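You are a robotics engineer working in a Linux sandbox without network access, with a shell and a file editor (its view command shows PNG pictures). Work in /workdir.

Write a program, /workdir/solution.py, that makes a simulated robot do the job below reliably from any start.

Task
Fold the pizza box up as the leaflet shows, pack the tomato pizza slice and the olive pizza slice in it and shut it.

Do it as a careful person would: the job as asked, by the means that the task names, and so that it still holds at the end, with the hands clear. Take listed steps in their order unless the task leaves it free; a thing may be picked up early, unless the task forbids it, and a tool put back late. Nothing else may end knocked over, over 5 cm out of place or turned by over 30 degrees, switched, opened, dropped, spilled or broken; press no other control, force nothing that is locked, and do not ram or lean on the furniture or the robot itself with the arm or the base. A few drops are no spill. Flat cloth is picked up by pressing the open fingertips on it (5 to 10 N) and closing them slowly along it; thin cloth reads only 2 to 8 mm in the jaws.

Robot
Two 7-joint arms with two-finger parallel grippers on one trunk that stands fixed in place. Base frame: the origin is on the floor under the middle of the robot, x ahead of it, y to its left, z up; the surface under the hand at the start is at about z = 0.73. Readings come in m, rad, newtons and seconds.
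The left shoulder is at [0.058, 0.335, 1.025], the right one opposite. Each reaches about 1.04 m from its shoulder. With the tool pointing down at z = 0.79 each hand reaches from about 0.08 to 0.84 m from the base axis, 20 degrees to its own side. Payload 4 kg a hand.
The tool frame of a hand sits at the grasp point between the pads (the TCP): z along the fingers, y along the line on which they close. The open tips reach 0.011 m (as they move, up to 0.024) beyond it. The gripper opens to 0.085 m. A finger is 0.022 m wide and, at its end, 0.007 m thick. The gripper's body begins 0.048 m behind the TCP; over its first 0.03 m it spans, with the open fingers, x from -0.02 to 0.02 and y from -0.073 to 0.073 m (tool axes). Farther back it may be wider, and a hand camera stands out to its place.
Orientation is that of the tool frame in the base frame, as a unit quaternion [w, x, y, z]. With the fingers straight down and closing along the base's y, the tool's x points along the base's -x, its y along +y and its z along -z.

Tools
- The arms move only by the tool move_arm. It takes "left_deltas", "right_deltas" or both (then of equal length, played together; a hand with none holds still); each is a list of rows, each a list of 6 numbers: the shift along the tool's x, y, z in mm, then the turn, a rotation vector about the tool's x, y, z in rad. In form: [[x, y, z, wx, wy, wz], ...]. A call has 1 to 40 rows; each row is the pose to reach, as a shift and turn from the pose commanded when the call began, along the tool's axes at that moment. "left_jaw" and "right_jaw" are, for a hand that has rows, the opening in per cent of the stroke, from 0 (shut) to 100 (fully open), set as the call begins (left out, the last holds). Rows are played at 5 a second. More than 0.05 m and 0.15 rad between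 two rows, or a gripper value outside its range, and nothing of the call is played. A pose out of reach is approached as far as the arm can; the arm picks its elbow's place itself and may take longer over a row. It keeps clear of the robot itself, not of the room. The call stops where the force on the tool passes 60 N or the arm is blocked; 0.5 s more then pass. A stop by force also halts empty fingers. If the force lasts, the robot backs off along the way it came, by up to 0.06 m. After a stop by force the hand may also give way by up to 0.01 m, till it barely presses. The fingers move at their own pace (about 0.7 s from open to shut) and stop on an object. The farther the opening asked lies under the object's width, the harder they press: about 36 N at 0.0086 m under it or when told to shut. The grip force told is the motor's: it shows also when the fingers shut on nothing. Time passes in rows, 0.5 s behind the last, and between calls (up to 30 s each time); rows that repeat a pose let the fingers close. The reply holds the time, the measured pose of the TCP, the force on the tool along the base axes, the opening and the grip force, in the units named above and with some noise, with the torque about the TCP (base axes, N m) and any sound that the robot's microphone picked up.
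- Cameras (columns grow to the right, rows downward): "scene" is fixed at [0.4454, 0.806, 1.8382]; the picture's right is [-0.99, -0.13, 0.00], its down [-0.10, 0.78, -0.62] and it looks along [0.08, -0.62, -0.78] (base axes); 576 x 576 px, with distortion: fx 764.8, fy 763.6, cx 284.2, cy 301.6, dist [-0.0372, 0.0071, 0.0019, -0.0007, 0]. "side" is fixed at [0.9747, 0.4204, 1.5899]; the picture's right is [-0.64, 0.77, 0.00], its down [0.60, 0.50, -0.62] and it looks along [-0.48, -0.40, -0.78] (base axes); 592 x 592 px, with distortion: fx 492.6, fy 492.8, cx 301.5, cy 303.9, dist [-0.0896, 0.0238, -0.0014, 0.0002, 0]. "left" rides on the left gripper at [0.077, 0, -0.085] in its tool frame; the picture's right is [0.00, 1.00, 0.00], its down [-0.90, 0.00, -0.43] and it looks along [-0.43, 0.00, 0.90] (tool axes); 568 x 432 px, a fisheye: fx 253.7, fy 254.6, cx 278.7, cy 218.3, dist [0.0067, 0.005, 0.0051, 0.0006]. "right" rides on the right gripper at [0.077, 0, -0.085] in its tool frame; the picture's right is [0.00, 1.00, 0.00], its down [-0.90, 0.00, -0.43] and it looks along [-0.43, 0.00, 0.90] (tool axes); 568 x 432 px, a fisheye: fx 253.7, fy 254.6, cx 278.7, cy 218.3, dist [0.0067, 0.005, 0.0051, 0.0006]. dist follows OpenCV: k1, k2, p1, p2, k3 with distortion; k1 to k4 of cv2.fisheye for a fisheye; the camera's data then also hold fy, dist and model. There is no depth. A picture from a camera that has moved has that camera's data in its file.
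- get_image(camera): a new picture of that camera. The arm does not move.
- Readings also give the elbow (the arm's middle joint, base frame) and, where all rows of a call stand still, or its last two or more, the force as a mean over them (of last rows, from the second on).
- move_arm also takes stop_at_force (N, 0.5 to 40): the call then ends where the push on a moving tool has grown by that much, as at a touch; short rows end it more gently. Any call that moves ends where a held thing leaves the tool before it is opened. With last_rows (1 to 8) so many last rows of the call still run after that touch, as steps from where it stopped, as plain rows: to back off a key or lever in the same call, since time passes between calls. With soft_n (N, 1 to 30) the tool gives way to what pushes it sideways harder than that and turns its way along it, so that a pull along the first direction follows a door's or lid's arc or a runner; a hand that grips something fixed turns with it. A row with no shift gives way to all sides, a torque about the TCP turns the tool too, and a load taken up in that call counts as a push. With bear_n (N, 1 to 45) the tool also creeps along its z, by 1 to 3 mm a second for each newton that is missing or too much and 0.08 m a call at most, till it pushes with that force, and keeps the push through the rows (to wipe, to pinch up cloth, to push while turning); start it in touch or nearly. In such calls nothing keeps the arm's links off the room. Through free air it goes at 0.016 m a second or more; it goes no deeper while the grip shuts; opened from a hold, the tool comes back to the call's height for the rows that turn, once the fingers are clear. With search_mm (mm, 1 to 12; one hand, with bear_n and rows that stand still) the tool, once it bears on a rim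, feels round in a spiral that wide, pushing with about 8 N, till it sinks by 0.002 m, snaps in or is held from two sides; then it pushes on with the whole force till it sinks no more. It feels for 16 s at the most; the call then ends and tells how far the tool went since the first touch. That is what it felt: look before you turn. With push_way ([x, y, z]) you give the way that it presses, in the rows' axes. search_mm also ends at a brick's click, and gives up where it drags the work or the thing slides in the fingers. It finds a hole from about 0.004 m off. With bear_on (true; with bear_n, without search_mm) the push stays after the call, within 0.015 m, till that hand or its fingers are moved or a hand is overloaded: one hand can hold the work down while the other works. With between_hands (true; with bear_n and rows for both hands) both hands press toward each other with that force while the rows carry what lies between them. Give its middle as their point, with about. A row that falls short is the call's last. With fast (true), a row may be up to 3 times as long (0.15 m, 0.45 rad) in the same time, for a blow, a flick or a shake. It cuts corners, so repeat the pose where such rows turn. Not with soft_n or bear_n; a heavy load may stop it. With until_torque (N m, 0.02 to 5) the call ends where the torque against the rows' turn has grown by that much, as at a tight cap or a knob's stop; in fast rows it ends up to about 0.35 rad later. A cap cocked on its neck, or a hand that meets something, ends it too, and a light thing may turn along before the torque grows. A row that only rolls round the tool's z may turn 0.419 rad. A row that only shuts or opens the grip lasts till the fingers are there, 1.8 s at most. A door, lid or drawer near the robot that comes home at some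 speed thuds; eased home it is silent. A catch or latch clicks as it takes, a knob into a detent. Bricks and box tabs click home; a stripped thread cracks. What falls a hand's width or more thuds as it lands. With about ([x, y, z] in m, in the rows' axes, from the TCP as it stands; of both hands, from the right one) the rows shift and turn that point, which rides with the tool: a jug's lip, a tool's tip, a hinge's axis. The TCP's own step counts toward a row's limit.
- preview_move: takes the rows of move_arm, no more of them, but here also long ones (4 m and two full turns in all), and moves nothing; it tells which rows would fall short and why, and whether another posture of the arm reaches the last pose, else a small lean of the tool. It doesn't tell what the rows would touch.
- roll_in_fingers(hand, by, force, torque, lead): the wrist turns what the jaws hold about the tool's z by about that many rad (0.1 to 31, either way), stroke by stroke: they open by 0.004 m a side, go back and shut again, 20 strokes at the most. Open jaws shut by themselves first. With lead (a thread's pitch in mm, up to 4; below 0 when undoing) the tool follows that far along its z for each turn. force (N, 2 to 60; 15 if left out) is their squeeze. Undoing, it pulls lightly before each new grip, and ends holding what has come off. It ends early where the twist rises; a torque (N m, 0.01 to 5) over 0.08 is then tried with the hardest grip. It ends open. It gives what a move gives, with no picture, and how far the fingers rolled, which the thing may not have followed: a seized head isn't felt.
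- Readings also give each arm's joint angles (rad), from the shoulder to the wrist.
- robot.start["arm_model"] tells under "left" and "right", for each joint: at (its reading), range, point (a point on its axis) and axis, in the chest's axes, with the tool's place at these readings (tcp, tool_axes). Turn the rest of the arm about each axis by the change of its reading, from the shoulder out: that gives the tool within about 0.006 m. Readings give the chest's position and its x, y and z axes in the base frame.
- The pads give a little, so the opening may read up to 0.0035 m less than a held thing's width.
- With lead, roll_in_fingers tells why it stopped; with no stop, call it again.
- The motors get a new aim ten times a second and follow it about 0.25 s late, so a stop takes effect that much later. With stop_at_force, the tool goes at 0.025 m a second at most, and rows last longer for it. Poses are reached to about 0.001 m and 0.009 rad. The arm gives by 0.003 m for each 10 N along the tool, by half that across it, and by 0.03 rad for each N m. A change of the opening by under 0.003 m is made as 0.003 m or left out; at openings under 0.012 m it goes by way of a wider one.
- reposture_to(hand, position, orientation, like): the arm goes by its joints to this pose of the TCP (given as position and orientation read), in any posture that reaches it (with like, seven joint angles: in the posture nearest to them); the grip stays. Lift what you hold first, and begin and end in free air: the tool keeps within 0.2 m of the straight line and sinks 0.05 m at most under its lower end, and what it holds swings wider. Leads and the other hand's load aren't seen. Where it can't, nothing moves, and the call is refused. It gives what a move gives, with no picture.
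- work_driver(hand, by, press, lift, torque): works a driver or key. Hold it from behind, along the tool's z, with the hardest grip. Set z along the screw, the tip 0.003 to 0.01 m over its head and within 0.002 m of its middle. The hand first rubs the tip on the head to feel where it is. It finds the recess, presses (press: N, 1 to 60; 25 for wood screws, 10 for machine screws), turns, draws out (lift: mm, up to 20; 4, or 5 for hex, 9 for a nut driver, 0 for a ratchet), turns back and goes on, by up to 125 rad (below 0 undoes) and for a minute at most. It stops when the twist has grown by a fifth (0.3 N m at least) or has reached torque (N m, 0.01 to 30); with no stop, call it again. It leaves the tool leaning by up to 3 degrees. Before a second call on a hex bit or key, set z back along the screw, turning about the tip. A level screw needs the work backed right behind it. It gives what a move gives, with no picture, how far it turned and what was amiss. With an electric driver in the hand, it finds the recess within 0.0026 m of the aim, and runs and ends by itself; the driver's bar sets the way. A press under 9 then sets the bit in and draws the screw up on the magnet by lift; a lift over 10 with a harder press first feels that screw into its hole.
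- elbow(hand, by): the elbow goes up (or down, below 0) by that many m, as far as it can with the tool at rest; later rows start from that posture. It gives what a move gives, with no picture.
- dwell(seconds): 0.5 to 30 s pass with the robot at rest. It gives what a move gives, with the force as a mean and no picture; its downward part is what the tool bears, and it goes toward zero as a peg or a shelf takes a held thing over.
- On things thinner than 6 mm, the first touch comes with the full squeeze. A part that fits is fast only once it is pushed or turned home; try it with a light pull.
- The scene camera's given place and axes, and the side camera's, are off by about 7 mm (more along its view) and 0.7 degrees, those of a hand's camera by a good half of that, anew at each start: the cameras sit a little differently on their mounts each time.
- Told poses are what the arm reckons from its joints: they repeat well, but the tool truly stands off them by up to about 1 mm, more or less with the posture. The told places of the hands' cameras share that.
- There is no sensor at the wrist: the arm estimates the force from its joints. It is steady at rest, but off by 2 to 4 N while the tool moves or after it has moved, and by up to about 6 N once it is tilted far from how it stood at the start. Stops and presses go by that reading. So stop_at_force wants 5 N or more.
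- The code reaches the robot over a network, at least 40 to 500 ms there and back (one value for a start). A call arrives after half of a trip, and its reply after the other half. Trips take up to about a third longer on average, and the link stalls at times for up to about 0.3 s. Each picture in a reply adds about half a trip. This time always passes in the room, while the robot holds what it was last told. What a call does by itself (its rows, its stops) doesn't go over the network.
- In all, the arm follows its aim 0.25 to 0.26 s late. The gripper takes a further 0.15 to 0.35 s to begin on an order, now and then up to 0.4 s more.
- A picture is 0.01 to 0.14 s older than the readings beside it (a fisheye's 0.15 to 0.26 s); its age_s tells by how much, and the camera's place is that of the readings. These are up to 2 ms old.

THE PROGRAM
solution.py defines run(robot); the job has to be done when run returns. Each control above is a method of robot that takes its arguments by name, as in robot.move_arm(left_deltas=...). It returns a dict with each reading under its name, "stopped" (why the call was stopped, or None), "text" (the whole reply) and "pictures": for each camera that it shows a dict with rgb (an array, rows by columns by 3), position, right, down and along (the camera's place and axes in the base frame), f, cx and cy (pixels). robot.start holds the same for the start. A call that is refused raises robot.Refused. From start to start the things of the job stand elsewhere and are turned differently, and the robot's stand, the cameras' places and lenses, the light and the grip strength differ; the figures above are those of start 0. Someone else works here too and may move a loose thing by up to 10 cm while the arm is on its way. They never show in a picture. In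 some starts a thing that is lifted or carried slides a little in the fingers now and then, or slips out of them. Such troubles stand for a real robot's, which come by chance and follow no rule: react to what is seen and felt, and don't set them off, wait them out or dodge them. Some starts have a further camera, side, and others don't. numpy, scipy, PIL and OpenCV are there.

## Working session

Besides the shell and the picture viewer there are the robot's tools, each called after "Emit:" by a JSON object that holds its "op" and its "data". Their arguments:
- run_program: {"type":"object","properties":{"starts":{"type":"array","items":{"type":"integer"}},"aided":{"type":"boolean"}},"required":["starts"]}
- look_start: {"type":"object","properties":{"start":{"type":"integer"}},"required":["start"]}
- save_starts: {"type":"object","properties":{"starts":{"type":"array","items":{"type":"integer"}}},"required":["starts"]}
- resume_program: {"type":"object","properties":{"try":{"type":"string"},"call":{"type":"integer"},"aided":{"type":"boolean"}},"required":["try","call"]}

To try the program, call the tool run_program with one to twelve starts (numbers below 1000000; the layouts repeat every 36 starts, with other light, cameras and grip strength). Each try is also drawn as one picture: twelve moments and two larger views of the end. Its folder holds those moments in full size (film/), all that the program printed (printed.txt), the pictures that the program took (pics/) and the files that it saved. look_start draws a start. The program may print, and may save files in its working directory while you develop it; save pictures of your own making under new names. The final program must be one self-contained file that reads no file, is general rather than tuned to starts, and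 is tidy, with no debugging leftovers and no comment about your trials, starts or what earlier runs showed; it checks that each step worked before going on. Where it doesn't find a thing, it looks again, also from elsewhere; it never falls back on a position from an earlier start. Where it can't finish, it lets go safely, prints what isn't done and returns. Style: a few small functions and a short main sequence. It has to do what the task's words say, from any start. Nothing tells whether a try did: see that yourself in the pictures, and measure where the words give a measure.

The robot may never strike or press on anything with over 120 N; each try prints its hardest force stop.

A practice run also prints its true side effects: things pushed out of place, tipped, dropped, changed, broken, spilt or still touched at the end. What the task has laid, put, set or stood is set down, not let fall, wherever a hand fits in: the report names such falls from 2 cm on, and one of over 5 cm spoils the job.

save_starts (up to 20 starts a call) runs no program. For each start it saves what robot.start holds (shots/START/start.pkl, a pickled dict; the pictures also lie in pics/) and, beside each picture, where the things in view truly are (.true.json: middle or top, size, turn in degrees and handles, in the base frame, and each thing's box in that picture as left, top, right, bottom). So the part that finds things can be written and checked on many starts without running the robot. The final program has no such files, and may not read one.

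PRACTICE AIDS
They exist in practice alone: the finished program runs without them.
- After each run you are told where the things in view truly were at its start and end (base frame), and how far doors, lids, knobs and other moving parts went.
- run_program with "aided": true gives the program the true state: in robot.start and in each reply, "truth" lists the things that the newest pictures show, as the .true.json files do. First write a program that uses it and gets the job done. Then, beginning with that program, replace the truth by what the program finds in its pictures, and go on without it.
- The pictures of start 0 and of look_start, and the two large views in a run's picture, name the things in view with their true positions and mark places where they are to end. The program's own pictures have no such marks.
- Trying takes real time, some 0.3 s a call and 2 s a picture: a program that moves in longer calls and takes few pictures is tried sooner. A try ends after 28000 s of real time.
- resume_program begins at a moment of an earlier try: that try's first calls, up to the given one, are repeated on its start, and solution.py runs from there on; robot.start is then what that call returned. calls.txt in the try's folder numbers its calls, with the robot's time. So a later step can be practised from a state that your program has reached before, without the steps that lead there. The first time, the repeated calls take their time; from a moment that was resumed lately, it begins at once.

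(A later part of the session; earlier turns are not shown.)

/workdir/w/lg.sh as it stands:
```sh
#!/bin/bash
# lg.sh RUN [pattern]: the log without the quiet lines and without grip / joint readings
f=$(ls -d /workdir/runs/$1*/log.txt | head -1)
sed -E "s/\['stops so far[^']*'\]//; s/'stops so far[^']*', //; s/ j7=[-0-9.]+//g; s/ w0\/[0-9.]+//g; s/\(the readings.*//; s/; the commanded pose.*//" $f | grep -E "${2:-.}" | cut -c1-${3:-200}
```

Emit:
{"op": "run_program", "data": {"starts": [39,40,55,64,63,89], "aided": true}}

```text
start 39: the program ran to its end; ended at 678 s after 318 calls; force stops 0; side effects: none; picture: runs/055_start39/film.png
truly, at the start (base frame, m): pizza box middle [0.426, 0.0, 0.731], turned -153.0 degrees; tomato pizza slice middle [0.434, 0.372, 0.75], turned 14.0 degrees; pizza box inside top [0.427, -0.001, 0.732], turned -153.0 degrees; olive pizza slice middle [0.458, 0.289, 0.75], turned 19.0 degrees; bottle pump middle [0.551, 0.62, 0.796], turned 0.0 degrees; serving board middle [0.446, 0.33, 0.736], turned -74.0 degrees; pizza box right side middle [0.322, -0.054, 0.731], turned to 0.0 degrees (shut 90.0, open 0.0); pizza box front wall middle [0.371, 0.107, 0.731], turned to -0.0 degrees (shut 90.0, open 0.0); pizza box right front ear middle [0.267, 0.054, 0.731], turned to -0.0 degrees (shut 90.0, open 0.0); pizza box wall top middle [0.358, 0.132, 0.731], turned to -0.0 degrees (shut 90.0, open 0.0); pizza box back wall middle [0.482, -0.107, 0.731], turned to -0.0 degrees (shut 90.0, open 0.0); pizza box right back ear middle [0.378, -0.161, 0.731], turned to 0.0 degrees (shut 90.0, open 0.0); pizza box left side middle [0.53, 0.054, 0.731], turned to 0.0 degrees (shut 90.0, open 0.0); pizza box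 inner wall middle [0.345, 0.157, 0.731], turned to -0.0 degrees (shut 90.0, open 0.0); pizza box left front ear middle [0.474, 0.161, 0.731], turned to -0.0 degrees (shut 90.0, open 0.0); palm brush middle [0.63, 0.625, 0.774], turned 90.0 degrees
truly, at the end (base frame, m): pizza box middle [0.34, -0.009, 0.731], turned 179.0 degrees; tomato pizza slice middle [0.344, -0.063, 0.74], turned 0.0 degrees; pizza box inside top [0.34, -0.011, 0.732], turned 179.0 degrees; olive pizza slice middle [0.343, 0.012, 0.74], turned 0.0 degrees; pizza box wall top middle [0.341, 0.083, 0.783], turned to 90.4 degrees (shut 90.0, open 0.0); pizza box lid middle [0.34, -0.015, 0.785], turned to 91.3 degrees (shut 90.0, open 0.0); pizza box lid flap middle [0.341, 0.077, 0.764], turned to 88.4 degrees (shut 90.0, open 0.0); pizza box inner wall middle [0.341, 0.08, 0.757], turned to 88.8 degrees (shut 90.0, open 0.0); pizza box front wall middle [0.341, 0.086, 0.757], turned to 89.5 degrees (shut 90.0, open 0.0); pizza box right front ear middle [0.279, 0.084, 0.757], turned to 89.6 degrees (shut 90.0, open 0.0); pizza box left front ear middle [0.403, 0.083, 0.757], turned to 89.6 degrees (shut 90.0, open 0.0); pizza box right lid wing middle [0.254, -0.01, 0.764], turned to 93.5 degrees (shut 90.0, open 0.0); pizza box back wall middle [0.339, -0.105, 0.757], turned to 87.6 degrees (shut 90.0, open 0.0); pizza box right side middle [0.249, -0.009, 0.757], turned to 89.2 degrees (shut 90.0, open 0.0); pizza box right back ear middle [0.276, -0.101, 0.757], turned to 89.5 degrees (shut 90.0, open 0.0); pizza box left lid wing middle [0.427, -0.011, 0.764], turned to 92.8 degrees (shut 90.0, open 0.0)
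truly, parts that move: pizza box right side turns from 90 (shut) to 0 (open) degrees: 0 at the start, 0 to 148.4 on the way, 89.2 at the end; pizza box front wall turns from 90 (shut) to 0 (open) degrees: -0 at the start, -0.1 to 90.5 on the way, 89.5 at the end; pizza box right front ear turns from 90 (shut) to 0 (open) degrees: -0 at the start, -26.1 to 91.9 on the way, 89.6 at the end; pizza box wall top turns from 90 (shut) to 0 (open) degrees: -0 at the start, -0 to 102.9 on the way, 90.4 at the end; pizza box back wall turns from 90 (shut) to 0 (open) degrees: -0 at the start, -4.2 to 90.5 on the way, 87.6 at the end; pizza box right back ear turns from 90 (shut) to 0 (open) degrees: 0 at the start, -26.1 to 90 on the way, 89.5 at the end; pizza box left side turns from 90 (shut) to 0 (open) degrees: 0 at the start, 0 to 149.8 on the way, 89.2 at the end; pizza box inner wall turns from 90 (shut) to 0 (open) degrees: -0 at the start, -0 to 105.1 on the way, 88.8 at the end

start 40: the program ran to its end; ended at 766 s after 314 calls; force stops 0; side effects: none; picture: runs/055_start40/film.png
truly, at the start (base frame, m): pizza box middle [0.367, -0.083, 0.731], turned 180.0 degrees; tomato pizza slice middle [0.317, 0.289, 0.75], turned 62.0 degrees; pizza box inside top [0.367, -0.084, 0.732], turned 180.0 degrees; olive pizza slice middle [0.394, 0.251, 0.75], turned 67.0 degrees; bottle pump middle [0.501, 0.57, 0.796], turned 0.0 degrees; pizza box front wall middle [0.368, 0.038, 0.731], turned to -0.0 degrees (shut 90.0, open 0.0); palm brush middle [0.58, 0.575, 0.774], turned 90.0 degrees; pizza box wall top middle [0.368, 0.066, 0.731], turned to -0.0 degrees (shut 90.0, open 0.0); pizza box left side middle [0.484, -0.084, 0.731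], turned to 0.0 degrees (shut 90.0, open 0.0); pizza box right side middle [0.25, -0.082, 0.731], turned to 0.0 degrees (shut 90.0, open 0.0); serving board middle [0.355, 0.27, 0.736], turned -26.0 degrees; pizza box left front ear middle [0.485, 0.038, 0.731], turned to -0.0 degrees (shut 90.0, open 0.0); pizza box inner wall middle [0.369, 0.094, 0.731], turned to -0.0 degrees (shut 90.0, open 0.0); pizza box right front ear middle [0.252, 0.039, 0.731], turned to -0.0 degrees (shut 90.0, open 0.0); pizza box back wall middle [0.366, -0.204, 0.731], turned to -0.0 degrees (shut 90.0, open 0.0); pizza box left back ear middle [0.483, -0.204, 0.731], turned to 0.0 degrees (shut 90.0, open 0.0)
truly, at the end (base frame, m): pizza box middle [0.311, -0.009, 0.731], turned 180.0 degrees; tomato pizza slice middle [0.311, -0.067, 0.74], turned 179.0 degrees; pizza box inside top [0.311, -0.01, 0.732], turned 180.0 degrees; olive pizza slice middle [0.313, 0.009, 0.74], turned 179.0 degrees; pizza box wall top middle [0.311, 0.084, 0.783], turned to 89.2 degrees (shut 90.0, open 0.0); pizza box lid middle [0.311, -0.015, 0.783], turned to 92.5 degrees (shut 90.0, open 0.0); pizza box lid flap middle [0.311, 0.077, 0.76], turned to 87.3 degrees (shut 90.0, open 0.0); pizza box inner wall middle [0.311, 0.081, 0.757], turned to 90.0 degrees (shut 90.0, open 0.0); pizza box front wall middle [0.311, 0.086, 0.757], turned to 89.5 degrees (shut 90.0, open 0.0); pizza box right front ear middle [0.249, 0.084, 0.757], turned to 89.6 degrees (shut 90.0, open 0.0); pizza box left front ear middle [0.373, 0.083, 0.757], turned to 89.6 degrees (shut 90.0, open 0.0); pizza box right lid wing middle [0.225, -0.01, 0.762], turned to 93.6 degrees (shut 90.0, open 0.0); pizza box back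 wall middle [0.31, -0.105, 0.757], turned to 87.7 degrees (shut 90.0, open 0.0); pizza box right side middle [0.219, -0.008, 0.757], turned to 89.3 degrees (shut 90.0, open 0.0); pizza box right back ear middle [0.247, -0.101, 0.757], turned to 89.5 degrees (shut 90.0, open 0.0); pizza box left lid wing middle [0.397, -0.011, 0.762], turned to 93.5 degrees (shut 90.0, open 0.0)
truly, parts that move: pizza box front wall turns from 90 (shut) to 0 (open) degrees: -0 at the start, -0.1 to 90.5 on the way, 89.5 at the end; pizza box wall top turns from 90 (shut) to 0 (open) degrees: -0 at the start, -0 to 102.9 on the way, 89.2 at the end; pizza box left side turns from 90 (shut) to 0 (open) degrees: 0 at the start, 0 to 149.8 on the way, 89.1 at the end; pizza box right side turns from 90 (shut) to 0 (open) degrees: 0 at the start, 0 to 150.6 on the way, 89.3 at the end; pizza box left front ear turns from 90 (shut) to 0 (open) degrees: -0 at the start, -27.7 to 92 on the way, 89.6 at the end; pizza box inner wall turns from 90 (shut) to 0 (open) degrees: -0 at the start, -0 to 105.5 on the way, 90 at the end; pizza box right front ear turns from 90 (shut) to 0 (open) degrees: -0 at the start, -29.9 to 91.5 on the way, 89.6 at the end; pizza box back wall turns from 90 (shut) to 0 (open) degrees: -0 at the start, -3.6 to 90.5 on the way, 87.7 at the end

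start 55: the program ran to its end; ended at 869 s after 378 calls; force stops 0; side effects: none; picture: runs/055_start55/film.png
truly, at the start (base frame, m): pizza box middle [0.417, -0.125, 0.731], turned 165.0 degrees; tomato pizza slice middle [0.478, 0.149, 0.751], turned -53.0 degrees; pizza box inside top [0.417, -0.126, 0.732], turned 165.0 degrees; olive pizza slice middle [0.412, 0.095, 0.752], turned -48.0 degrees; bottle pump middle [0.501, 0.47, 0.796], turned 0.0 degrees; serving board middle [0.445, 0.122, 0.737], turned -141.0 degrees; pizza box back wall middle [0.386, -0.242, 0.731], turned to 0.0 degrees (shut 90.0, open 0.0); pizza box left side middle [0.53, -0.156, 0.731], turned to -0.0 degrees (shut 90.0, open 0.0); pizza box left back ear middle [0.498, -0.271, 0.731], turned to 0.0 degrees (shut 90.0, open 0.0); palm brush middle [0.58, 0.475, 0.774], turned 90.0 degrees; pizza box leaflet middle [0.692, -0.134, 0.863], turned -86.0 degrees; pizza box right side middle [0.304, -0.094, 0.731], turned to 0.0 degrees (shut 90.0, open 0.0); pizza box right back ear middle [0.273, -0.21, 0.731], turned to 0.0 degrees (shut 90.0, open 0.0); pizza box inner wall middle [0.463, 0.046, 0.731], turned to 0.0 degrees (shut 90.0, open 0.0); pizza box front wall middle [0.449, -0.009, 0.731], turned to -0.1 degrees (shut 90.0, open 0.0); pizza box wall top middle [0.456, 0.019, 0.731], turned to 0.0 degrees (shut 90.0, open 0.0)
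truly, at the end (base frame, m): pizza box middle [0.309, -0.139, 0.731], turned 180.0 degrees; tomato pizza slice middle [0.311, -0.193, 0.74], turned 0.0 degrees; pizza box inside top [0.309, -0.141, 0.732], turned 180.0 degrees; olive pizza slice middle [0.312, -0.117, 0.74], turned 0.0 degrees; pizza box lid middle [0.309, -0.145, 0.783], turned to 92.0 degrees (shut 90.0, open 0.0); pizza box inner wall middle [0.309, -0.008, 0.764], turned to 61.7 degrees (shut 90.0, open 0.0); pizza box lid flap middle [0.309, -0.049, 0.761], turned to 77.4 degrees (shut 90.0, open 0.0); pizza box right front ear middle [0.246, -0.039, 0.757], turned to 75.4 degrees (shut 90.0, open 0.0); pizza box left front ear middle [0.372, -0.04, 0.757], turned to 75.4 degrees (shut 90.0, open 0.0); pizza box right lid wing middle [0.222, -0.14, 0.762], turned to 93.2 degrees (shut 90.0, open 0.0); pizza box back wall middle [0.308, -0.235, 0.757], turned to 88.1 degrees (shut 90.0, open 0.0); pizza box wall top middle [0.309, 0.007, 0.742], turned to 59.1 degrees (shut 90.0, open 0.0); pizza box right back ear middle [0.245, -0.232, 0.757], turned to 89.5 degrees (shut 90.0, open 0.0); pizza box right side middle [0.217, -0.139, 0.757], turned to 89.2 degrees (shut 90.0, open 0.0); pizza box front wall middle [0.309, -0.019, 0.735], turned to 9.5 degrees (shut 90.0, open 0.0); pizza box left back ear middle [0.372, -0.23, 0.757], turned to 93.6 degrees (shut 90.0, open 0.0)
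truly, parts that move: pizza box back wall turns from 90 (shut) to 0 (open) degrees: 0 at the start, -1.7 to 91.4 on the way, 88.1 at the end; pizza box left side turns from 90 (shut) to 0 (open) degrees: -0 at the start, -0 to 150.1 on the way, 85.1 at the end; pizza box left back ear turns from 90 (shut) to 0 (open) degrees: 0 at the start, -27.7 to 100.4 on the way, 93.6 at the end; pizza box right side turns from 90 (shut) to 0 (open) degrees: 0 at the start, 0 to 150.1 on the way, 89.2 at the end; pizza box right back ear turns from 90 (shut) to 0 (open) degrees: 0 at the start, -27.7 to 100.4 on the way, 89.5 at the end; pizza box inner wall turns from 90 (shut) to 0 (open) degrees: 0 at the start, -0.1 to 106.8 on the way, 61.7 at the end; pizza box front wall turns from 90 (shut) to 0 (open) degrees: -0.1 at the start, -0.1 to 90 on the way, 9.5 at the end; pizza box wall top turns from 90 (shut) to 0 (open) degrees: 0 at the start, 0 to 100.6 on the way, 59.1 at the end

start 64: the program ran to its end; ended at 714 s after 333 calls; force stops 0; side effects: none; picture: runs/055_start64/film.png
truly, at the start (base frame, m): pizza box middle [0.401, -0.299, 0.731], turned -173.0 degrees; tomato pizza slice middle [0.401, 0.097, 0.75], turned 55.0 degrees; pizza box inside top [0.401, -0.3, 0.732], turned -173.0 degrees; olive pizza slice middle [0.473, 0.05, 0.75], turned 60.0 degrees; pizza box left back ear middle [0.532, -0.403, 0.731], turned to 0.0 degrees (shut 90.0, open 0.0); pizza box back wall middle [0.416, -0.418, 0.731], turned to -0.0 degrees (shut 90.0, open 0.0); pizza box left side middle [0.517, -0.284, 0.731], turned to 0.0 degrees (shut 90.0, open 0.0); pizza box leaflet middle [0.724, -0.328, 0.863], turned -103.0 degrees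; serving board middle [0.437, 0.073, 0.736], turned -33.0 degrees; pizza box left lid wing middle [0.539, -0.524, 0.731], turned to 0.0 degrees (shut 90.0, open 0.0); pizza box lid middle [0.431, -0.534, 0.731], turned to 0.0 degrees (shut 90.0, open 0.0); pizza box inner wall middle [0.378, -0.123, 0.731], turned to -0.0 degrees (shut 90.0, open 0.0); pizza box right back ear middle [0.3, -0.433, 0.731], turned to 0.0 degrees (shut 90.0, open 0.0); pizza box wall top middle [0.382, -0.151, 0.731], turned to -0.0 degrees (shut 90.0, open 0.0); pizza box right side middle [0.285, -0.314, 0.731], turned to 0.0 degrees (shut 90.0, open 0.0); pizza box left front ear middle [0.501, -0.163, 0.731], turned to -0.0 degrees (shut 90.0, open 0.0)
truly, at the end (base frame, m): pizza box middle [0.345, -0.191, 0.731], turned 180.0 degrees; pizza box inside top [0.345, -0.192, 0.732], turned 180.0 degrees; olive pizza slice middle [0.345, -0.166, 0.74], turned 179.0 degrees; pizza box wall top middle [0.345, -0.098, 0.783], turned to 81.9 degrees (shut 90.0, open 0.0); pizza box lid middle [0.345, -0.196, 0.78], turned to 94.1 degrees (shut 90.0, open 0.0); pizza box inner wall middle [0.345, -0.101, 0.758], turned to 97.3 degrees (shut 90.0, open 0.0); pizza box front wall middle [0.345, -0.096, 0.757], turned to 89.5 degrees (shut 90.0, open 0.0); pizza box right front ear middle [0.284, -0.098, 0.757], turned to 89.6 degrees (shut 90.0, open 0.0); pizza box lid flap middle [0.345, -0.104, 0.755], turned to 85.8 degrees (shut 90.0, open 0.0); pizza box left front ear middle [0.407, -0.098, 0.757], turned to 89.6 degrees (shut 90.0, open 0.0); pizza box right lid wing middle [0.259, -0.193, 0.759], turned to 93.0 degrees (shut 90.0, open 0.0); pizza box back wall middle [0.345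, -0.286, 0.757], turned to 87.8 degrees (shut 90.0, open 0.0); pizza box right side middle [0.254, -0.19, 0.757], turned to 89.5 degrees (shut 90.0, open 0.0); pizza box right back ear middle [0.281, -0.283, 0.757], turned to 89.5 degrees (shut 90.0, open 0.0); pizza box left back ear middle [0.408, -0.283, 0.757], turned to 89.5 degrees (shut 90.0, open 0.0); pizza box left lid wing middle [0.431, -0.193, 0.759], turned to 94.0 degrees (shut 90.0, open 0.0)
truly, parts that move: pizza box left back ear turns from 90 (shut) to 0 (open) degrees: 0 at the start, -27.7 to 90.1 on the way, 89.5 at the end; pizza box back wall turns from 90 (shut) to 0 (open) degrees: -0 at the start, -3.1 to 90.5 on the way, 87.8 at the end; pizza box left side turns from 90 (shut) to 0 (open) degrees: 0 at the start, 0 to 150.1 on the way, 88.8 at the end; pizza box left lid wing turns from 90 (shut) to 0 (open) degrees: 0 at the start, 0 to 158 on the way, 94 at the end; pizza box lid turns from 90 (shut) to 0 (open) degrees: 0 at the start, -0.4 to 94.1 on the way, 94.1 at the end; pizza box inner wall turns from 90 (shut) to 0 (open) degrees: -0 at the start, -0 to 107 on the way, 97.3 at the end; pizza box right back ear turns from 90 (shut) to 0 (open) degrees: 0 at the start, -27.7 to 90.1 on the way, 89.5 at the end; pizza box wall top turns from 90 (shut) to 0 (open) degrees: -0 at the start, -0 to 102.6 on the way, 81.9 at the end

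start 63: the program ran to its end; ended at 784 s after 357 calls; force stops 0; side effects: none; picture: runs/055_start63/film.png
truly, at the start (base frame, m): pizza box middle [0.493, -0.16, 0.731], turned 39.0 degrees; tomato pizza slice middle [0.411, 0.23, 0.75], turned 179.0 degrees; pizza box inside top [0.493, -0.159, 0.732], turned 39.0 degrees; olive pizza slice middle [0.41, 0.316, 0.75], turned -176.0 degrees; pizza box front wall middle [0.569, -0.255, 0.731], turned to -0.0 degrees (shut 90.0, open 0.0); pizza box left side middle [0.402, -0.234, 0.731], turned to 0.0 degrees (shut 90.0, open 0.0); pizza box left front ear middle [0.478, -0.328, 0.731], turned to -0.0 degrees (shut 90.0, open 0.0); pizza box wall top middle [0.586, -0.277, 0.731], turned to -0.0 degrees (shut 90.0, open 0.0); pizza box inner wall middle [0.604, -0.299, 0.731], turned to -0.0 degrees (shut 90.0, open 0.0); pizza box right side middle [0.585, -0.087, 0.731], turned to -0.0 degrees (shut 90.0, open 0.0); pizza box right front ear middle [0.66, -0.182, 0.731], turned to -0.0 degrees (shut 90.0, open 0.0); pizza box back wall middle [0.418, -0.066, 0.731], turned to -0.0 degrees (shut 90.0, open 0.0); pizza box left back ear middle [0.327, -0.14, 0.731], turned to 0.0 degrees (shut 90.0, open 0.0); serving board middle [0.411, 0.273, 0.736], turned 91.0 degrees; pizza box right back ear middle [0.51, 0.006, 0.731], turned to 0.0 degrees (shut 90.0, open 0.0); pizza box right lid wing middle [0.427, 0.096, 0.731], turned to 0.0 degrees (shut 90.0, open 0.0)
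truly, at the end (base frame, m): pizza box middle [0.393, -0.01, 0.731], turned 180.0 degrees; tomato pizza slice middle [0.396, -0.064, 0.74], turned -180.0 degrees; pizza box inside top [0.393, -0.012, 0.732], turned 180.0 degrees; olive pizza slice middle [0.395, 0.011, 0.74], turned 180.0 degrees; pizza box wall top middle [0.394, 0.082, 0.783], turned to 86.1 degrees (shut 90.0, open 0.0); pizza box lid middle [0.393, -0.016, 0.784], turned to 91.8 degrees (shut 90.0, open 0.0); pizza box lid flap middle [0.394, 0.076, 0.763], turned to 88.0 degrees (shut 90.0, open 0.0); pizza box inner wall middle [0.394, 0.079, 0.758], turned to 93.1 degrees (shut 90.0, open 0.0); pizza box front wall middle [0.394, 0.084, 0.757], turned to 89.5 degrees (shut 90.0, open 0.0); pizza box right front ear middle [0.331, 0.082, 0.757], turned to 89.6 degrees (shut 90.0, open 0.0); pizza box left front ear middle [0.456, 0.082, 0.757], turned to 89.6 degrees (shut 90.0, open 0.0); pizza box right lid wing middle [0.306, -0.012, 0.763], turned to 91.7 degrees (shut 90.0, open 0.0); pizza box back wall middle [0.393, -0.106, 0.757], turned to 87.7 degrees (shut 90.0, open 0.0); pizza box right back ear middle [0.329, -0.103, 0.757], turned to 89.5 degrees (shut 90.0, open 0.0); pizza box right side middle [0.302, -0.01, 0.757], turned to 89.2 degrees (shut 90.0, open 0.0); pizza box left lid wing middle [0.479, -0.012, 0.763], turned to 94.4 degrees (shut 90.0, open 0.0)
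truly, parts that move: pizza box front wall turns from 90 (shut) to 0 (open) degrees: -0 at the start, -0.1 to 90.5 on the way, 89.5 at the end; pizza box left side turns from 90 (shut) to 0 (open) degrees: 0 at the start, 0 to 147.8 on the way, 89 at the end; pizza box left front ear turns from 90 (shut) to 0 (open) degrees: -0 at the start, -24.5 to 92.9 on the way, 89.6 at the end; pizza box wall top turns from 90 (shut) to 0 (open) degrees: -0 at the start, -0 to 102.6 on the way, 86.1 at the end; pizza box inner wall turns from 90 (shut) to 0 (open) degrees: -0 at the start, -0 to 105.9 on the way, 93.1 at the end; pizza box right side turns from 90 (shut) to 0 (open) degrees: -0 at the start, -0 to 149.6 on the way, 89.2 at the end; pizza box right front ear turns from 90 (shut) to 0 (open) degrees: -0 at the start, -27.7 to 90 on the way, 89.6 at the end; pizza box back wall turns from 90 (shut) to 0 (open) degrees: -0 at the start, -4.5 to 90.5 on the way, 87.7 at the end

start 89: the program ran to its end; ended at 743 s after 341 calls; force stops 0; side effects: none; picture: runs/055_start89/film.png
truly, at the start (base frame, m): pizza box middle [0.572, -0.018, 0.731], turned -153.0 degrees; tomato pizza slice middle [0.582, 0.353, 0.75], turned 4.0 degrees; pizza box inside top [0.572, -0.019, 0.732], turned -153.0 degrees; olive pizza slice middle [0.591, 0.268, 0.75], turned 9.0 degrees; serving board middle [0.586, 0.31, 0.736], turned -84.0 degrees; bottle pump middle [0.651, 0.62, 0.796], turned 0.0 degrees; pizza box right back ear middle [0.522, -0.178, 0.731], turned to 0.0 degrees (shut 90.0, open 0.0); pizza box right side middle [0.467, -0.072, 0.731], turned to 0.0 degrees (shut 90.0, open 0.0); pizza box back wall middle [0.627, -0.126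, 0.731], turned to -0.0 degrees (shut 90.0, open 0.0); pizza box right lid wing middle [0.585, -0.283, 0.731], turned to 0.0 degrees (shut 90.0, open 0.0); pizza box lid middle [0.68, -0.23, 0.731], turned to 0.0 degrees (shut 90.0, open 0.0); pizza box inner wall middle [0.491, 0.139, 0.731], turned to -0.0 degrees (shut 90.0, open 0.0); pizza box right front ear middle [0.412, 0.037, 0.731], turned to -0.0 degrees (shut 90.0, open 0.0); pizza box left back ear middle [0.73, -0.072, 0.731], turned to 0.0 degrees (shut 90.0, open 0.0); palm brush middle [0.73, 0.625, 0.774], turned 90.0 degrees; pizza box front wall middle [0.517, 0.089, 0.731], turned to -0.0 degrees (shut 90.0, open 0.0)
truly, at the end (base frame, m): pizza box middle [0.44, -0.011, 0.731], turned 179.0 degrees; tomato pizza slice middle [0.438, -0.063, 0.74], turned -1.0 degrees; pizza box inside top [0.44, -0.012, 0.732], turned 179.0 degrees; olive pizza slice middle [0.442, 0.011, 0.74], turned -1.0 degrees; pizza box wall top middle [0.442, 0.082, 0.783], turned to 87.7 degrees (shut 90.0, open 0.0); pizza box lid middle [0.44, -0.016, 0.782], turned to 92.4 degrees (shut 90.0, open 0.0); pizza box lid flap middle [0.441, 0.076, 0.759], turned to 87.5 degrees (shut 90.0, open 0.0); pizza box inner wall middle [0.442, 0.079, 0.758], turned to 91.5 degrees (shut 90.0, open 0.0); pizza box front wall middle [0.442, 0.084, 0.757], turned to 89.5 degrees (shut 90.0, open 0.0); pizza box right front ear middle [0.38, 0.083, 0.757], turned to 89.6 degrees (shut 90.0, open 0.0); pizza box left front ear middle [0.504, 0.081, 0.757], turned to 89.6 degrees (shut 90.0, open 0.0); pizza box right lid wing middle [0.354, -0.011, 0.761], turned to 94.9 degrees (shut 90.0, open 0.0); pizza box back wall middle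 [0.438, -0.106, 0.757], turned to 88.2 degrees (shut 90.0, open 0.0); pizza box right back ear middle [0.375, -0.102, 0.757], turned to 89.5 degrees (shut 90.0, open 0.0); pizza box right side middle [0.349, -0.009, 0.757], turned to 89.3 degrees (shut 90.0, open 0.0); pizza box left back ear middle [0.502, -0.104, 0.757], turned to 89.5 degrees (shut 90.0, open 0.0)
truly, parts that move: pizza box right back ear turns from 90 (shut) to 0 (open) degrees: 0 at the start, -25.5 to 90.1 on the way, 89.5 at the end; pizza box right side turns from 90 (shut) to 0 (open) degrees: 0 at the start, 0 to 148.2 on the way, 89.3 at the end; pizza box back wall turns from 90 (shut) to 0 (open) degrees: -0 at the start, -4.1 to 90.5 on the way, 88.2 at the end; pizza box right lid wing turns from 90 (shut) to 0 (open) degrees: 0 at the start, -0.2 to 159.1 on the way, 94.9 at the end; pizza box lid turns from 90 (shut) to 0 (open) degrees: 0 at the start, -2.7 to 92.4 on the way, 92.4 at the end; pizza box inner wall turns from 90 (shut) to 0 (open) degrees: -0 at the start, -0 to 105.2 on the way, 91.5 at the end; pizza box right front ear turns from 90 (shut) to 0 (open) degrees: -0 at the start, -25.6 to 96.7 on the way, 89.6 at the end; pizza box left back ear turns from 90 (shut) to 0 (open) degrees: 0 at the start, -22.3 to 90.1 on the way, 89.5 at the end
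```

```bash
cd /workdir; for s in 39 40 64 63 89; do echo == $s; w/lg.sh 055_start$s '^[^ #-]|^#END' 220; done; echo == 55; w/lg.sh 055_start55 '^[^ ]' 200
```

```text
== 39
!13 t36 lay_out.drag l F[0, 8, 12] r F[5, -2, 17] box[402, -52, 731, 181, 0] ['right hand out of reach, approached as far as the arm can: row 21 (row 21: joint 4 at its end (1 is at the shoulder); short by 0.007 m and 0.
laying out the blank: the right hand cannot reach
*122 confirm [ 2.3  6.4 -0.3] 164
!138 t295 lock_front.grip l F[3, 2, 0] w9/2.2 wtop=98 iwall=82 bwall=-4 box[404, -58, 739, 176, 5] ['heard: click, click']
*147 see lr [407.9 -58.4 175.3] err [ 3.7 -0.8 -0.5] 568 fwall 90/90 
*234 see lr [342.6 -10.7 179.5] err [3.6 0.  0. ] 599 fwing 96/93 
*248 see lr [342.7 -11.1 179.5] err [ 3.4 -0.5 -0.2] 604 flap 61/62 
!260 t542 pack.pick l F[1, -1, 3] w70/0.5  ["stopped in row 9 (left hand): the force on the tool changed by as much as was asked
!279 t574 pack.pick l F[0, -1, 3] w71/0.1  ["stopped in row 8 (left hand): the force on the tool changed by as much as was asked
!281 t577 pick.grip l F[1, -1, -1] w49/1.0  ['stopped in row 7 (left hand): the held thing left the tool
*313 see lr [345.7 -10.7 179.3] err [ 5.7 -1.2 -0.2] 789 bwall 89/88 lid 96/91 flap 61/88 
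*318 see lr [345.8 -10.8 179.3] err [ 5.8 -1.4 -0.2] 749 bwall 89/88 lid 95/91 flap 61/88 
#END call 318 t678 {'fwall': 90, 'wtop': 90, 'iwall': 89, 'bwall': 88, 'lid': 91, 'flap': 88, 'nside': 89, 'nwing': 94, 'nbear': 90, 'nfear': 90, 'fside': 89, 'fwing': 93, 'fbear': 90, 'ffear': 90}
== 40
!137 t330 lock_front.grip l F[-1, 2, 0] w9/1.0 wtop=98 iwall=83 bwall=-4 box[361, -105, 736, 174, 3] ['heard: click, click']
*188 confirm [-6.5 -0.3  1. ] 143
!257 t616 pack.pick l F[-1, -1, 5] w70/2.3  ["stopped in row 9 (left hand): the force on the tool changed by as much as was asked
!276 t654 pack.pick l F[0, 1, 4] w70/0.8  ["stopped in row 9 (left hand): the force on the tool changed by as much as was asked
*309 see lr [313.5 -10.  179.6] err [ 2.8 -1.1  0. ] 682 bwall 89/88 lid 88/92 flap 59/87 
*314 see lr [314.1 -10.  179.6] err [ 3.3 -1.1  0. ] 685 bwall 89/88 lid 88/92 flap 59/87 
#END call 314 t765 {'fwall': 90, 'wtop': 89, 'iwall': 90, 'bwall': 88, 'lid': 92, 'flap': 87, 'nside': 89, 'nwing': 94, 'nbear': 90, 'nfear': 90, 'fside': 89, 'fwing': 94, 'fbear': 90, 'ffear': 90}
== 64
!135 t288 lock_front.bear r F[-3, -4, 44] wtop=89 iwall=92 ['heard: click, click']
!267 t557 pack.pick l F[1, 1, 3] w70/1.7  ["stopped in row 9 (left hand): the force on the tool changed by as much as was asked
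!286 t590 pack.pick l F[-1, 1, 3] w70/0.4  ["stopped in row 9 (left hand): the force on the tool changed by as much as was asked
shutting the lid: the flap is not in the jaws
*328 see lr [ 349.7 -192.5  179.5] err [ 4.7 -2.  -0.4] 738 bwall 89/88 lid 100/94 flap 61/86 
*333 see lr [ 349.1 -192.2  179.6] err [ 4.1 -1.7 -0.3] 697 bwall 89/88 lid 97/94 flap 61/86 
#END call 333 t714 {'fwall': 90, 'wtop': 82, 'iwall': 97, 'bwall': 88, 'lid': 94, 'flap': 86, 'nside': 90, 'nwing': 93, 'nbear': 90, 'nfear': 90, 'fside': 89, 'fwing': 94, 'fbear': 90, 'ffear': 90}
== 63
!175 t367 lock_front.bear r F[-7, -10, 43] wtop=90 iwall=91 box[456, -78, 734, 176, 2] ['heard: click, click']
!178 t374 lock_front.lift r F[1, -1, 1] bwall=-0 lid=0 box[455, -78, 731, 175, 0] ['stopped in row 1 (left hand): the held thing left the tool
!298 t644 pack.pick l F[2, -3, 4] w61/0.7  ["stopped in row 9 (left hand): the force on the tool changed by as much as was asked
!303 t656 pack.put l F[1, -3, 0] w48/2.1 tomato[392, -65, 780, 179, 0] ['stopped in row 4 (left hand): the held thing left the tool
!304 t659 pack.put l F[1, -1, 0] w48/1.8 tomato[394, -65, 740, 180, 0] ["stopped in row 10 (left hand): the force on the tool changed by as much as was asked
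!318 t678 pack.pick l F[-1, 0, 5] w62/2.4  ["stopped in row 9 (left hand): the force on the tool changed by as much as was asked
!319 t679 pack.pick l F[0, -2, -3] w71/0.1  ['stopped in row 1 (left hand): the held thing left the tool
#END call 357 t783 {'fwall': 90, 'wtop': 86, 'iwall': 93, 'bwall': 88, 'lid': 92, 'flap': 88, 'nside': 89, 'nwing': 92, 'nbear': 90, 'nfear': 90, 'fside': 89, 'fwing': 94, 'fbear': 90, 'ffear': 90}
== 89
*121 confirm [ 2.3  7.3 -0.6] 142
!136 t299 lock_front.bear r F[-7, -9, 42] wtop=88 iwall=92 ['heard: click, click']
!282 t605 pack.pick l F[0, 0, 0] w70/0.1  ["stopped in row 10 (left hand): the force on the tool changed by as much as was asked
!301 t637 pack.pick l F[0, -2, 3] w62/0.8  ["stopped in row 9 (left hand): the force on the tool changed by as much as was asked
!303 t640 pick.grip l F[0, -1, -3] w49/0.7  ['stopped in row 6 (left hand): the held thing left the tool
*336 see lr [442.6 -10.4 178.9] err [2.6 0.3 0.1] 722 bwall 90/88 lid 88/92 flap 61/88 
*341 see lr [442.8 -11.1 178.7] err [ 2.8 -0.4 -0.1] 538 bwall 90/88 lid 85/92 flap 61/88 
#END call 341 t742 {'fwall': 90, 'wtop': 88, 'iwall': 92, 'bwall': 88, 'lid': 92, 'flap': 88, 'nside': 89, 'nwing': 95, 'nbear': 90, 'nfear': 90, 'fside': 89, 'fwing': 95, 'fbear': 90, 'ffear': 90}
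== 55
-  slices [([480.0, 151.0, 127.0], 1.53), ([412.0, 97.0, 133.0], 1.25)]
-  slices [([479.0, 151.0, 127.0], 1.5), ([412.0, 97.0, 133.0], 1.2)]
-9 survey [ 418.  -125.2  164.8] err [ 1.  -0.3  0.2] 735/745 
-  edge 178.0 board 10.744423019325936 {'left': array([ 1. ,  3.2, -0.6,  0.1, -0.2, -0.1]), 'right': array([-1.1,  1.6, -1.7, -0.1,  0. ,  0.3])}
#STEP laying out the blank call 9 t25
-17 see lr [ 420.9 -232.1  162.6] err [ 0.9 -0.5 -0.1] 394 
-25 see lr [ 352.3 -249.1  180.1] err [ 0.3 -0.1  0.1] 359 
#STEP the near side call 25 t56
-44 see lr [ 353.6 -248.9  179.8] err [ 0.6 -0.4 -0.1] 420 nside 90/89 
#STEP the far side call 44 t100
-63 see lr [ 352.8 -250.8  179.1] err [ 1.  -0.2  0. ] 403 fside 89/89 
#STEP the near front ear call 63 t152
-73 see lr [ 356.5 -251.9  178. ] err [ 1.7 -0.4  0.2] 363 nfear 84/83 
#STEP the far front ear call 73 t173
-83 see lr [ 355.8 -252.2  177.8] err [ 1.  -0.6 -0.1] 393 ffear 84/82 
#STEP the near back ear call 83 t195
-93 see lr [ 356.3 -252.6  177.7] err [ 1.1 -0.2 -0.1] 404 nbear 78/78 
#STEP the far back ear call 93 t217
-103 see lr [ 357.  -253.6  177.7] err [ 1.  -0.2 -0. ] 401 fbear 82/82 
#STEP the front wall call 103 t239
-127 see lr [ 357.3 -254.3  177.7] err [ 1.1 -0.7 -0.1] 495 fwall 48/49 
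#STEP the inner wall call 127 t300
!145 t344 lock_front.grip l F[1, -1, 0] w8/0.7 wtop=97 iwall=83 ['heard: click, click']
-154 see lr [ 357.9 -254.8  178. ] err [ 1.5 -0.6  0. ] 537 fwall 90/90 
#STEP the back wall call 154 t361
-163 see lr [ 359.2 -125.   179.7] err [ 1.2 -0.4 -0.1] 504 
-181 see lr [ 360.  -124.6  179.7] err [ 1.   0.4 -0.3] 538 flap 78/81 
-194 see lr [ 359.5 -120.3  180.2] err [ 1.3  0.  -0.1] 298 fwall 90/51 wtop 90/58 iwall 90/55 flap 31/36 
#STEP the near wing call 194 t460
-212 see lr [ 365.1 -120.6  179.5] err [ 1.1 -0.2  0. ] 314 fwall 90/51 wtop 90/58 iwall 90/55 nwing 93/94 
#STEP the far wing call 212 t506
-220 see lr [ 365.4 -136.7  179.5] err [ 1.4 -0.   0. ] 324 fwall 90/15 wtop 90/47 iwall 90/49 
-228 see lr [ 364.8 -132.3  178.5] err [ 1.8  0.2 -0.2] 365 fwall 90/15 wtop 90/51 iwall 90/58 
-236 see lr [ 352.8 -117.5  170.4] err [ 1.9  0.3 -0.1] 376 fwall 90/16 wtop 90/57 iwall 90/60 
the far wing: the tray does not slide into place
*240 see lr [ 354.4 -118.6  170.1] err [ 3.5 -0.8 -0.4] 362 fwall 90/16 wtop 90/57 iwall 90/60 fwing 1/0 
*248 see lr [ 352.8 -113.3  168.7] err [ 3.  -0.7 -0.3] 346 fwall 90/19 wtop 90/59 iwall 90/62 
*256 see lr [ 353.2 -110.4  166.7] err [ 5.8 -3.5 -0.1] 335 fwall 90/20 wtop 90/59 iwall 90/62 
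*264 see lr [ 342.  -139.2  166.1] err [ 2.8 -0.4 -0.3] 362 fwall 90/16 wtop 90/59 iwall 90/62 
the far wing: the tray does not slide into place
*268 see lr [ 342.4 -139.4  166.1] err [ 3.3 -0.6 -0.3] 360 fwall 90/16 wtop 90/59 iwall 90/62 fwing 0/0 
-277 see lr [ 308.6 -137.8  179.9] err [0.4 0.3 0.1] 412 fwall 90/13 wtop 90/59 iwall 90/62 
-295 see lr [ 310.3 -138.9  179.6] err [2.1 0.2 0. ] 420 fwall 90/13 wtop 90/59 iwall 90/62 fwing 97/94 
#STEP the flap call 295 t661
-309 see lr [ 310.8 -139.4  179.6] err [ 2.1  0.2 -0.1] 444 fwall 90/13 wtop 90/59 iwall 90/62 flap 61/63 
#STEP packing the slices call 309 t700
-  slices [([435.0, 112.0, -1.0], 1.29)]
-  slices [([480.0, 151.0, 127.0], 1.54), ([413.0, 97.0, 132.0], 1.26)]
-  slices [([411.0, 97.0, 132.0], 1.19), ([478.0, 151.0, 127.0], 1.48)]
!321 t721 pack.pick l F[0, 0, 3] w70/0.0  ["stopped in row 9 (left hand): the force on the tool changed by as much as was asked
-  slices [([311.0, -191.0, 0.0], 1.55), ([416.0, 112.0, -1.0], 1.35)]
-  slices [([413.0, 97.0, 132.0], 1.26)]
-  slices [([412.0, 98.0, 132.0], 1.23)]
!340 t758 pack.pick l F[-1, -2, 3] w70/0.2  ["stopped in row 9 (left hand): the force on the tool changed by as much as was asked
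-  slices [([311.0, -191.0, -1.0], 1.54), ([313.0, -117.0, 0.0], 1.22)]
#STEP shutting the lid call 350 t777
-373 see lr [ 310.3 -138.7  179.3] err [ 1.6  0.6 -0.4] 394 fwall 90/10 wtop 90/59 iwall 90/62 bwall 89/88 lid 87/92 flap 61/77 
-378 see lr [ 310.4 -138.2  179.3] err [ 1.6  1.2 -0.4] 394 fwall 90/10 wtop 90/59 iwall 90/62 bwall 89/88 lid 88/92 flap 61/77 
#END call 378 t868 {'fwall': 10, 'wtop': 59, 'iwall': 62, 'bwall': 88, 'lid': 92, 'flap': 77, 'nside': 89, 'nwing': 93, 'nbear': 90, 'nfear': 75, 'fside': 85, 'fwing': 94, 'fbear': 94, 'ffear': 75}
```

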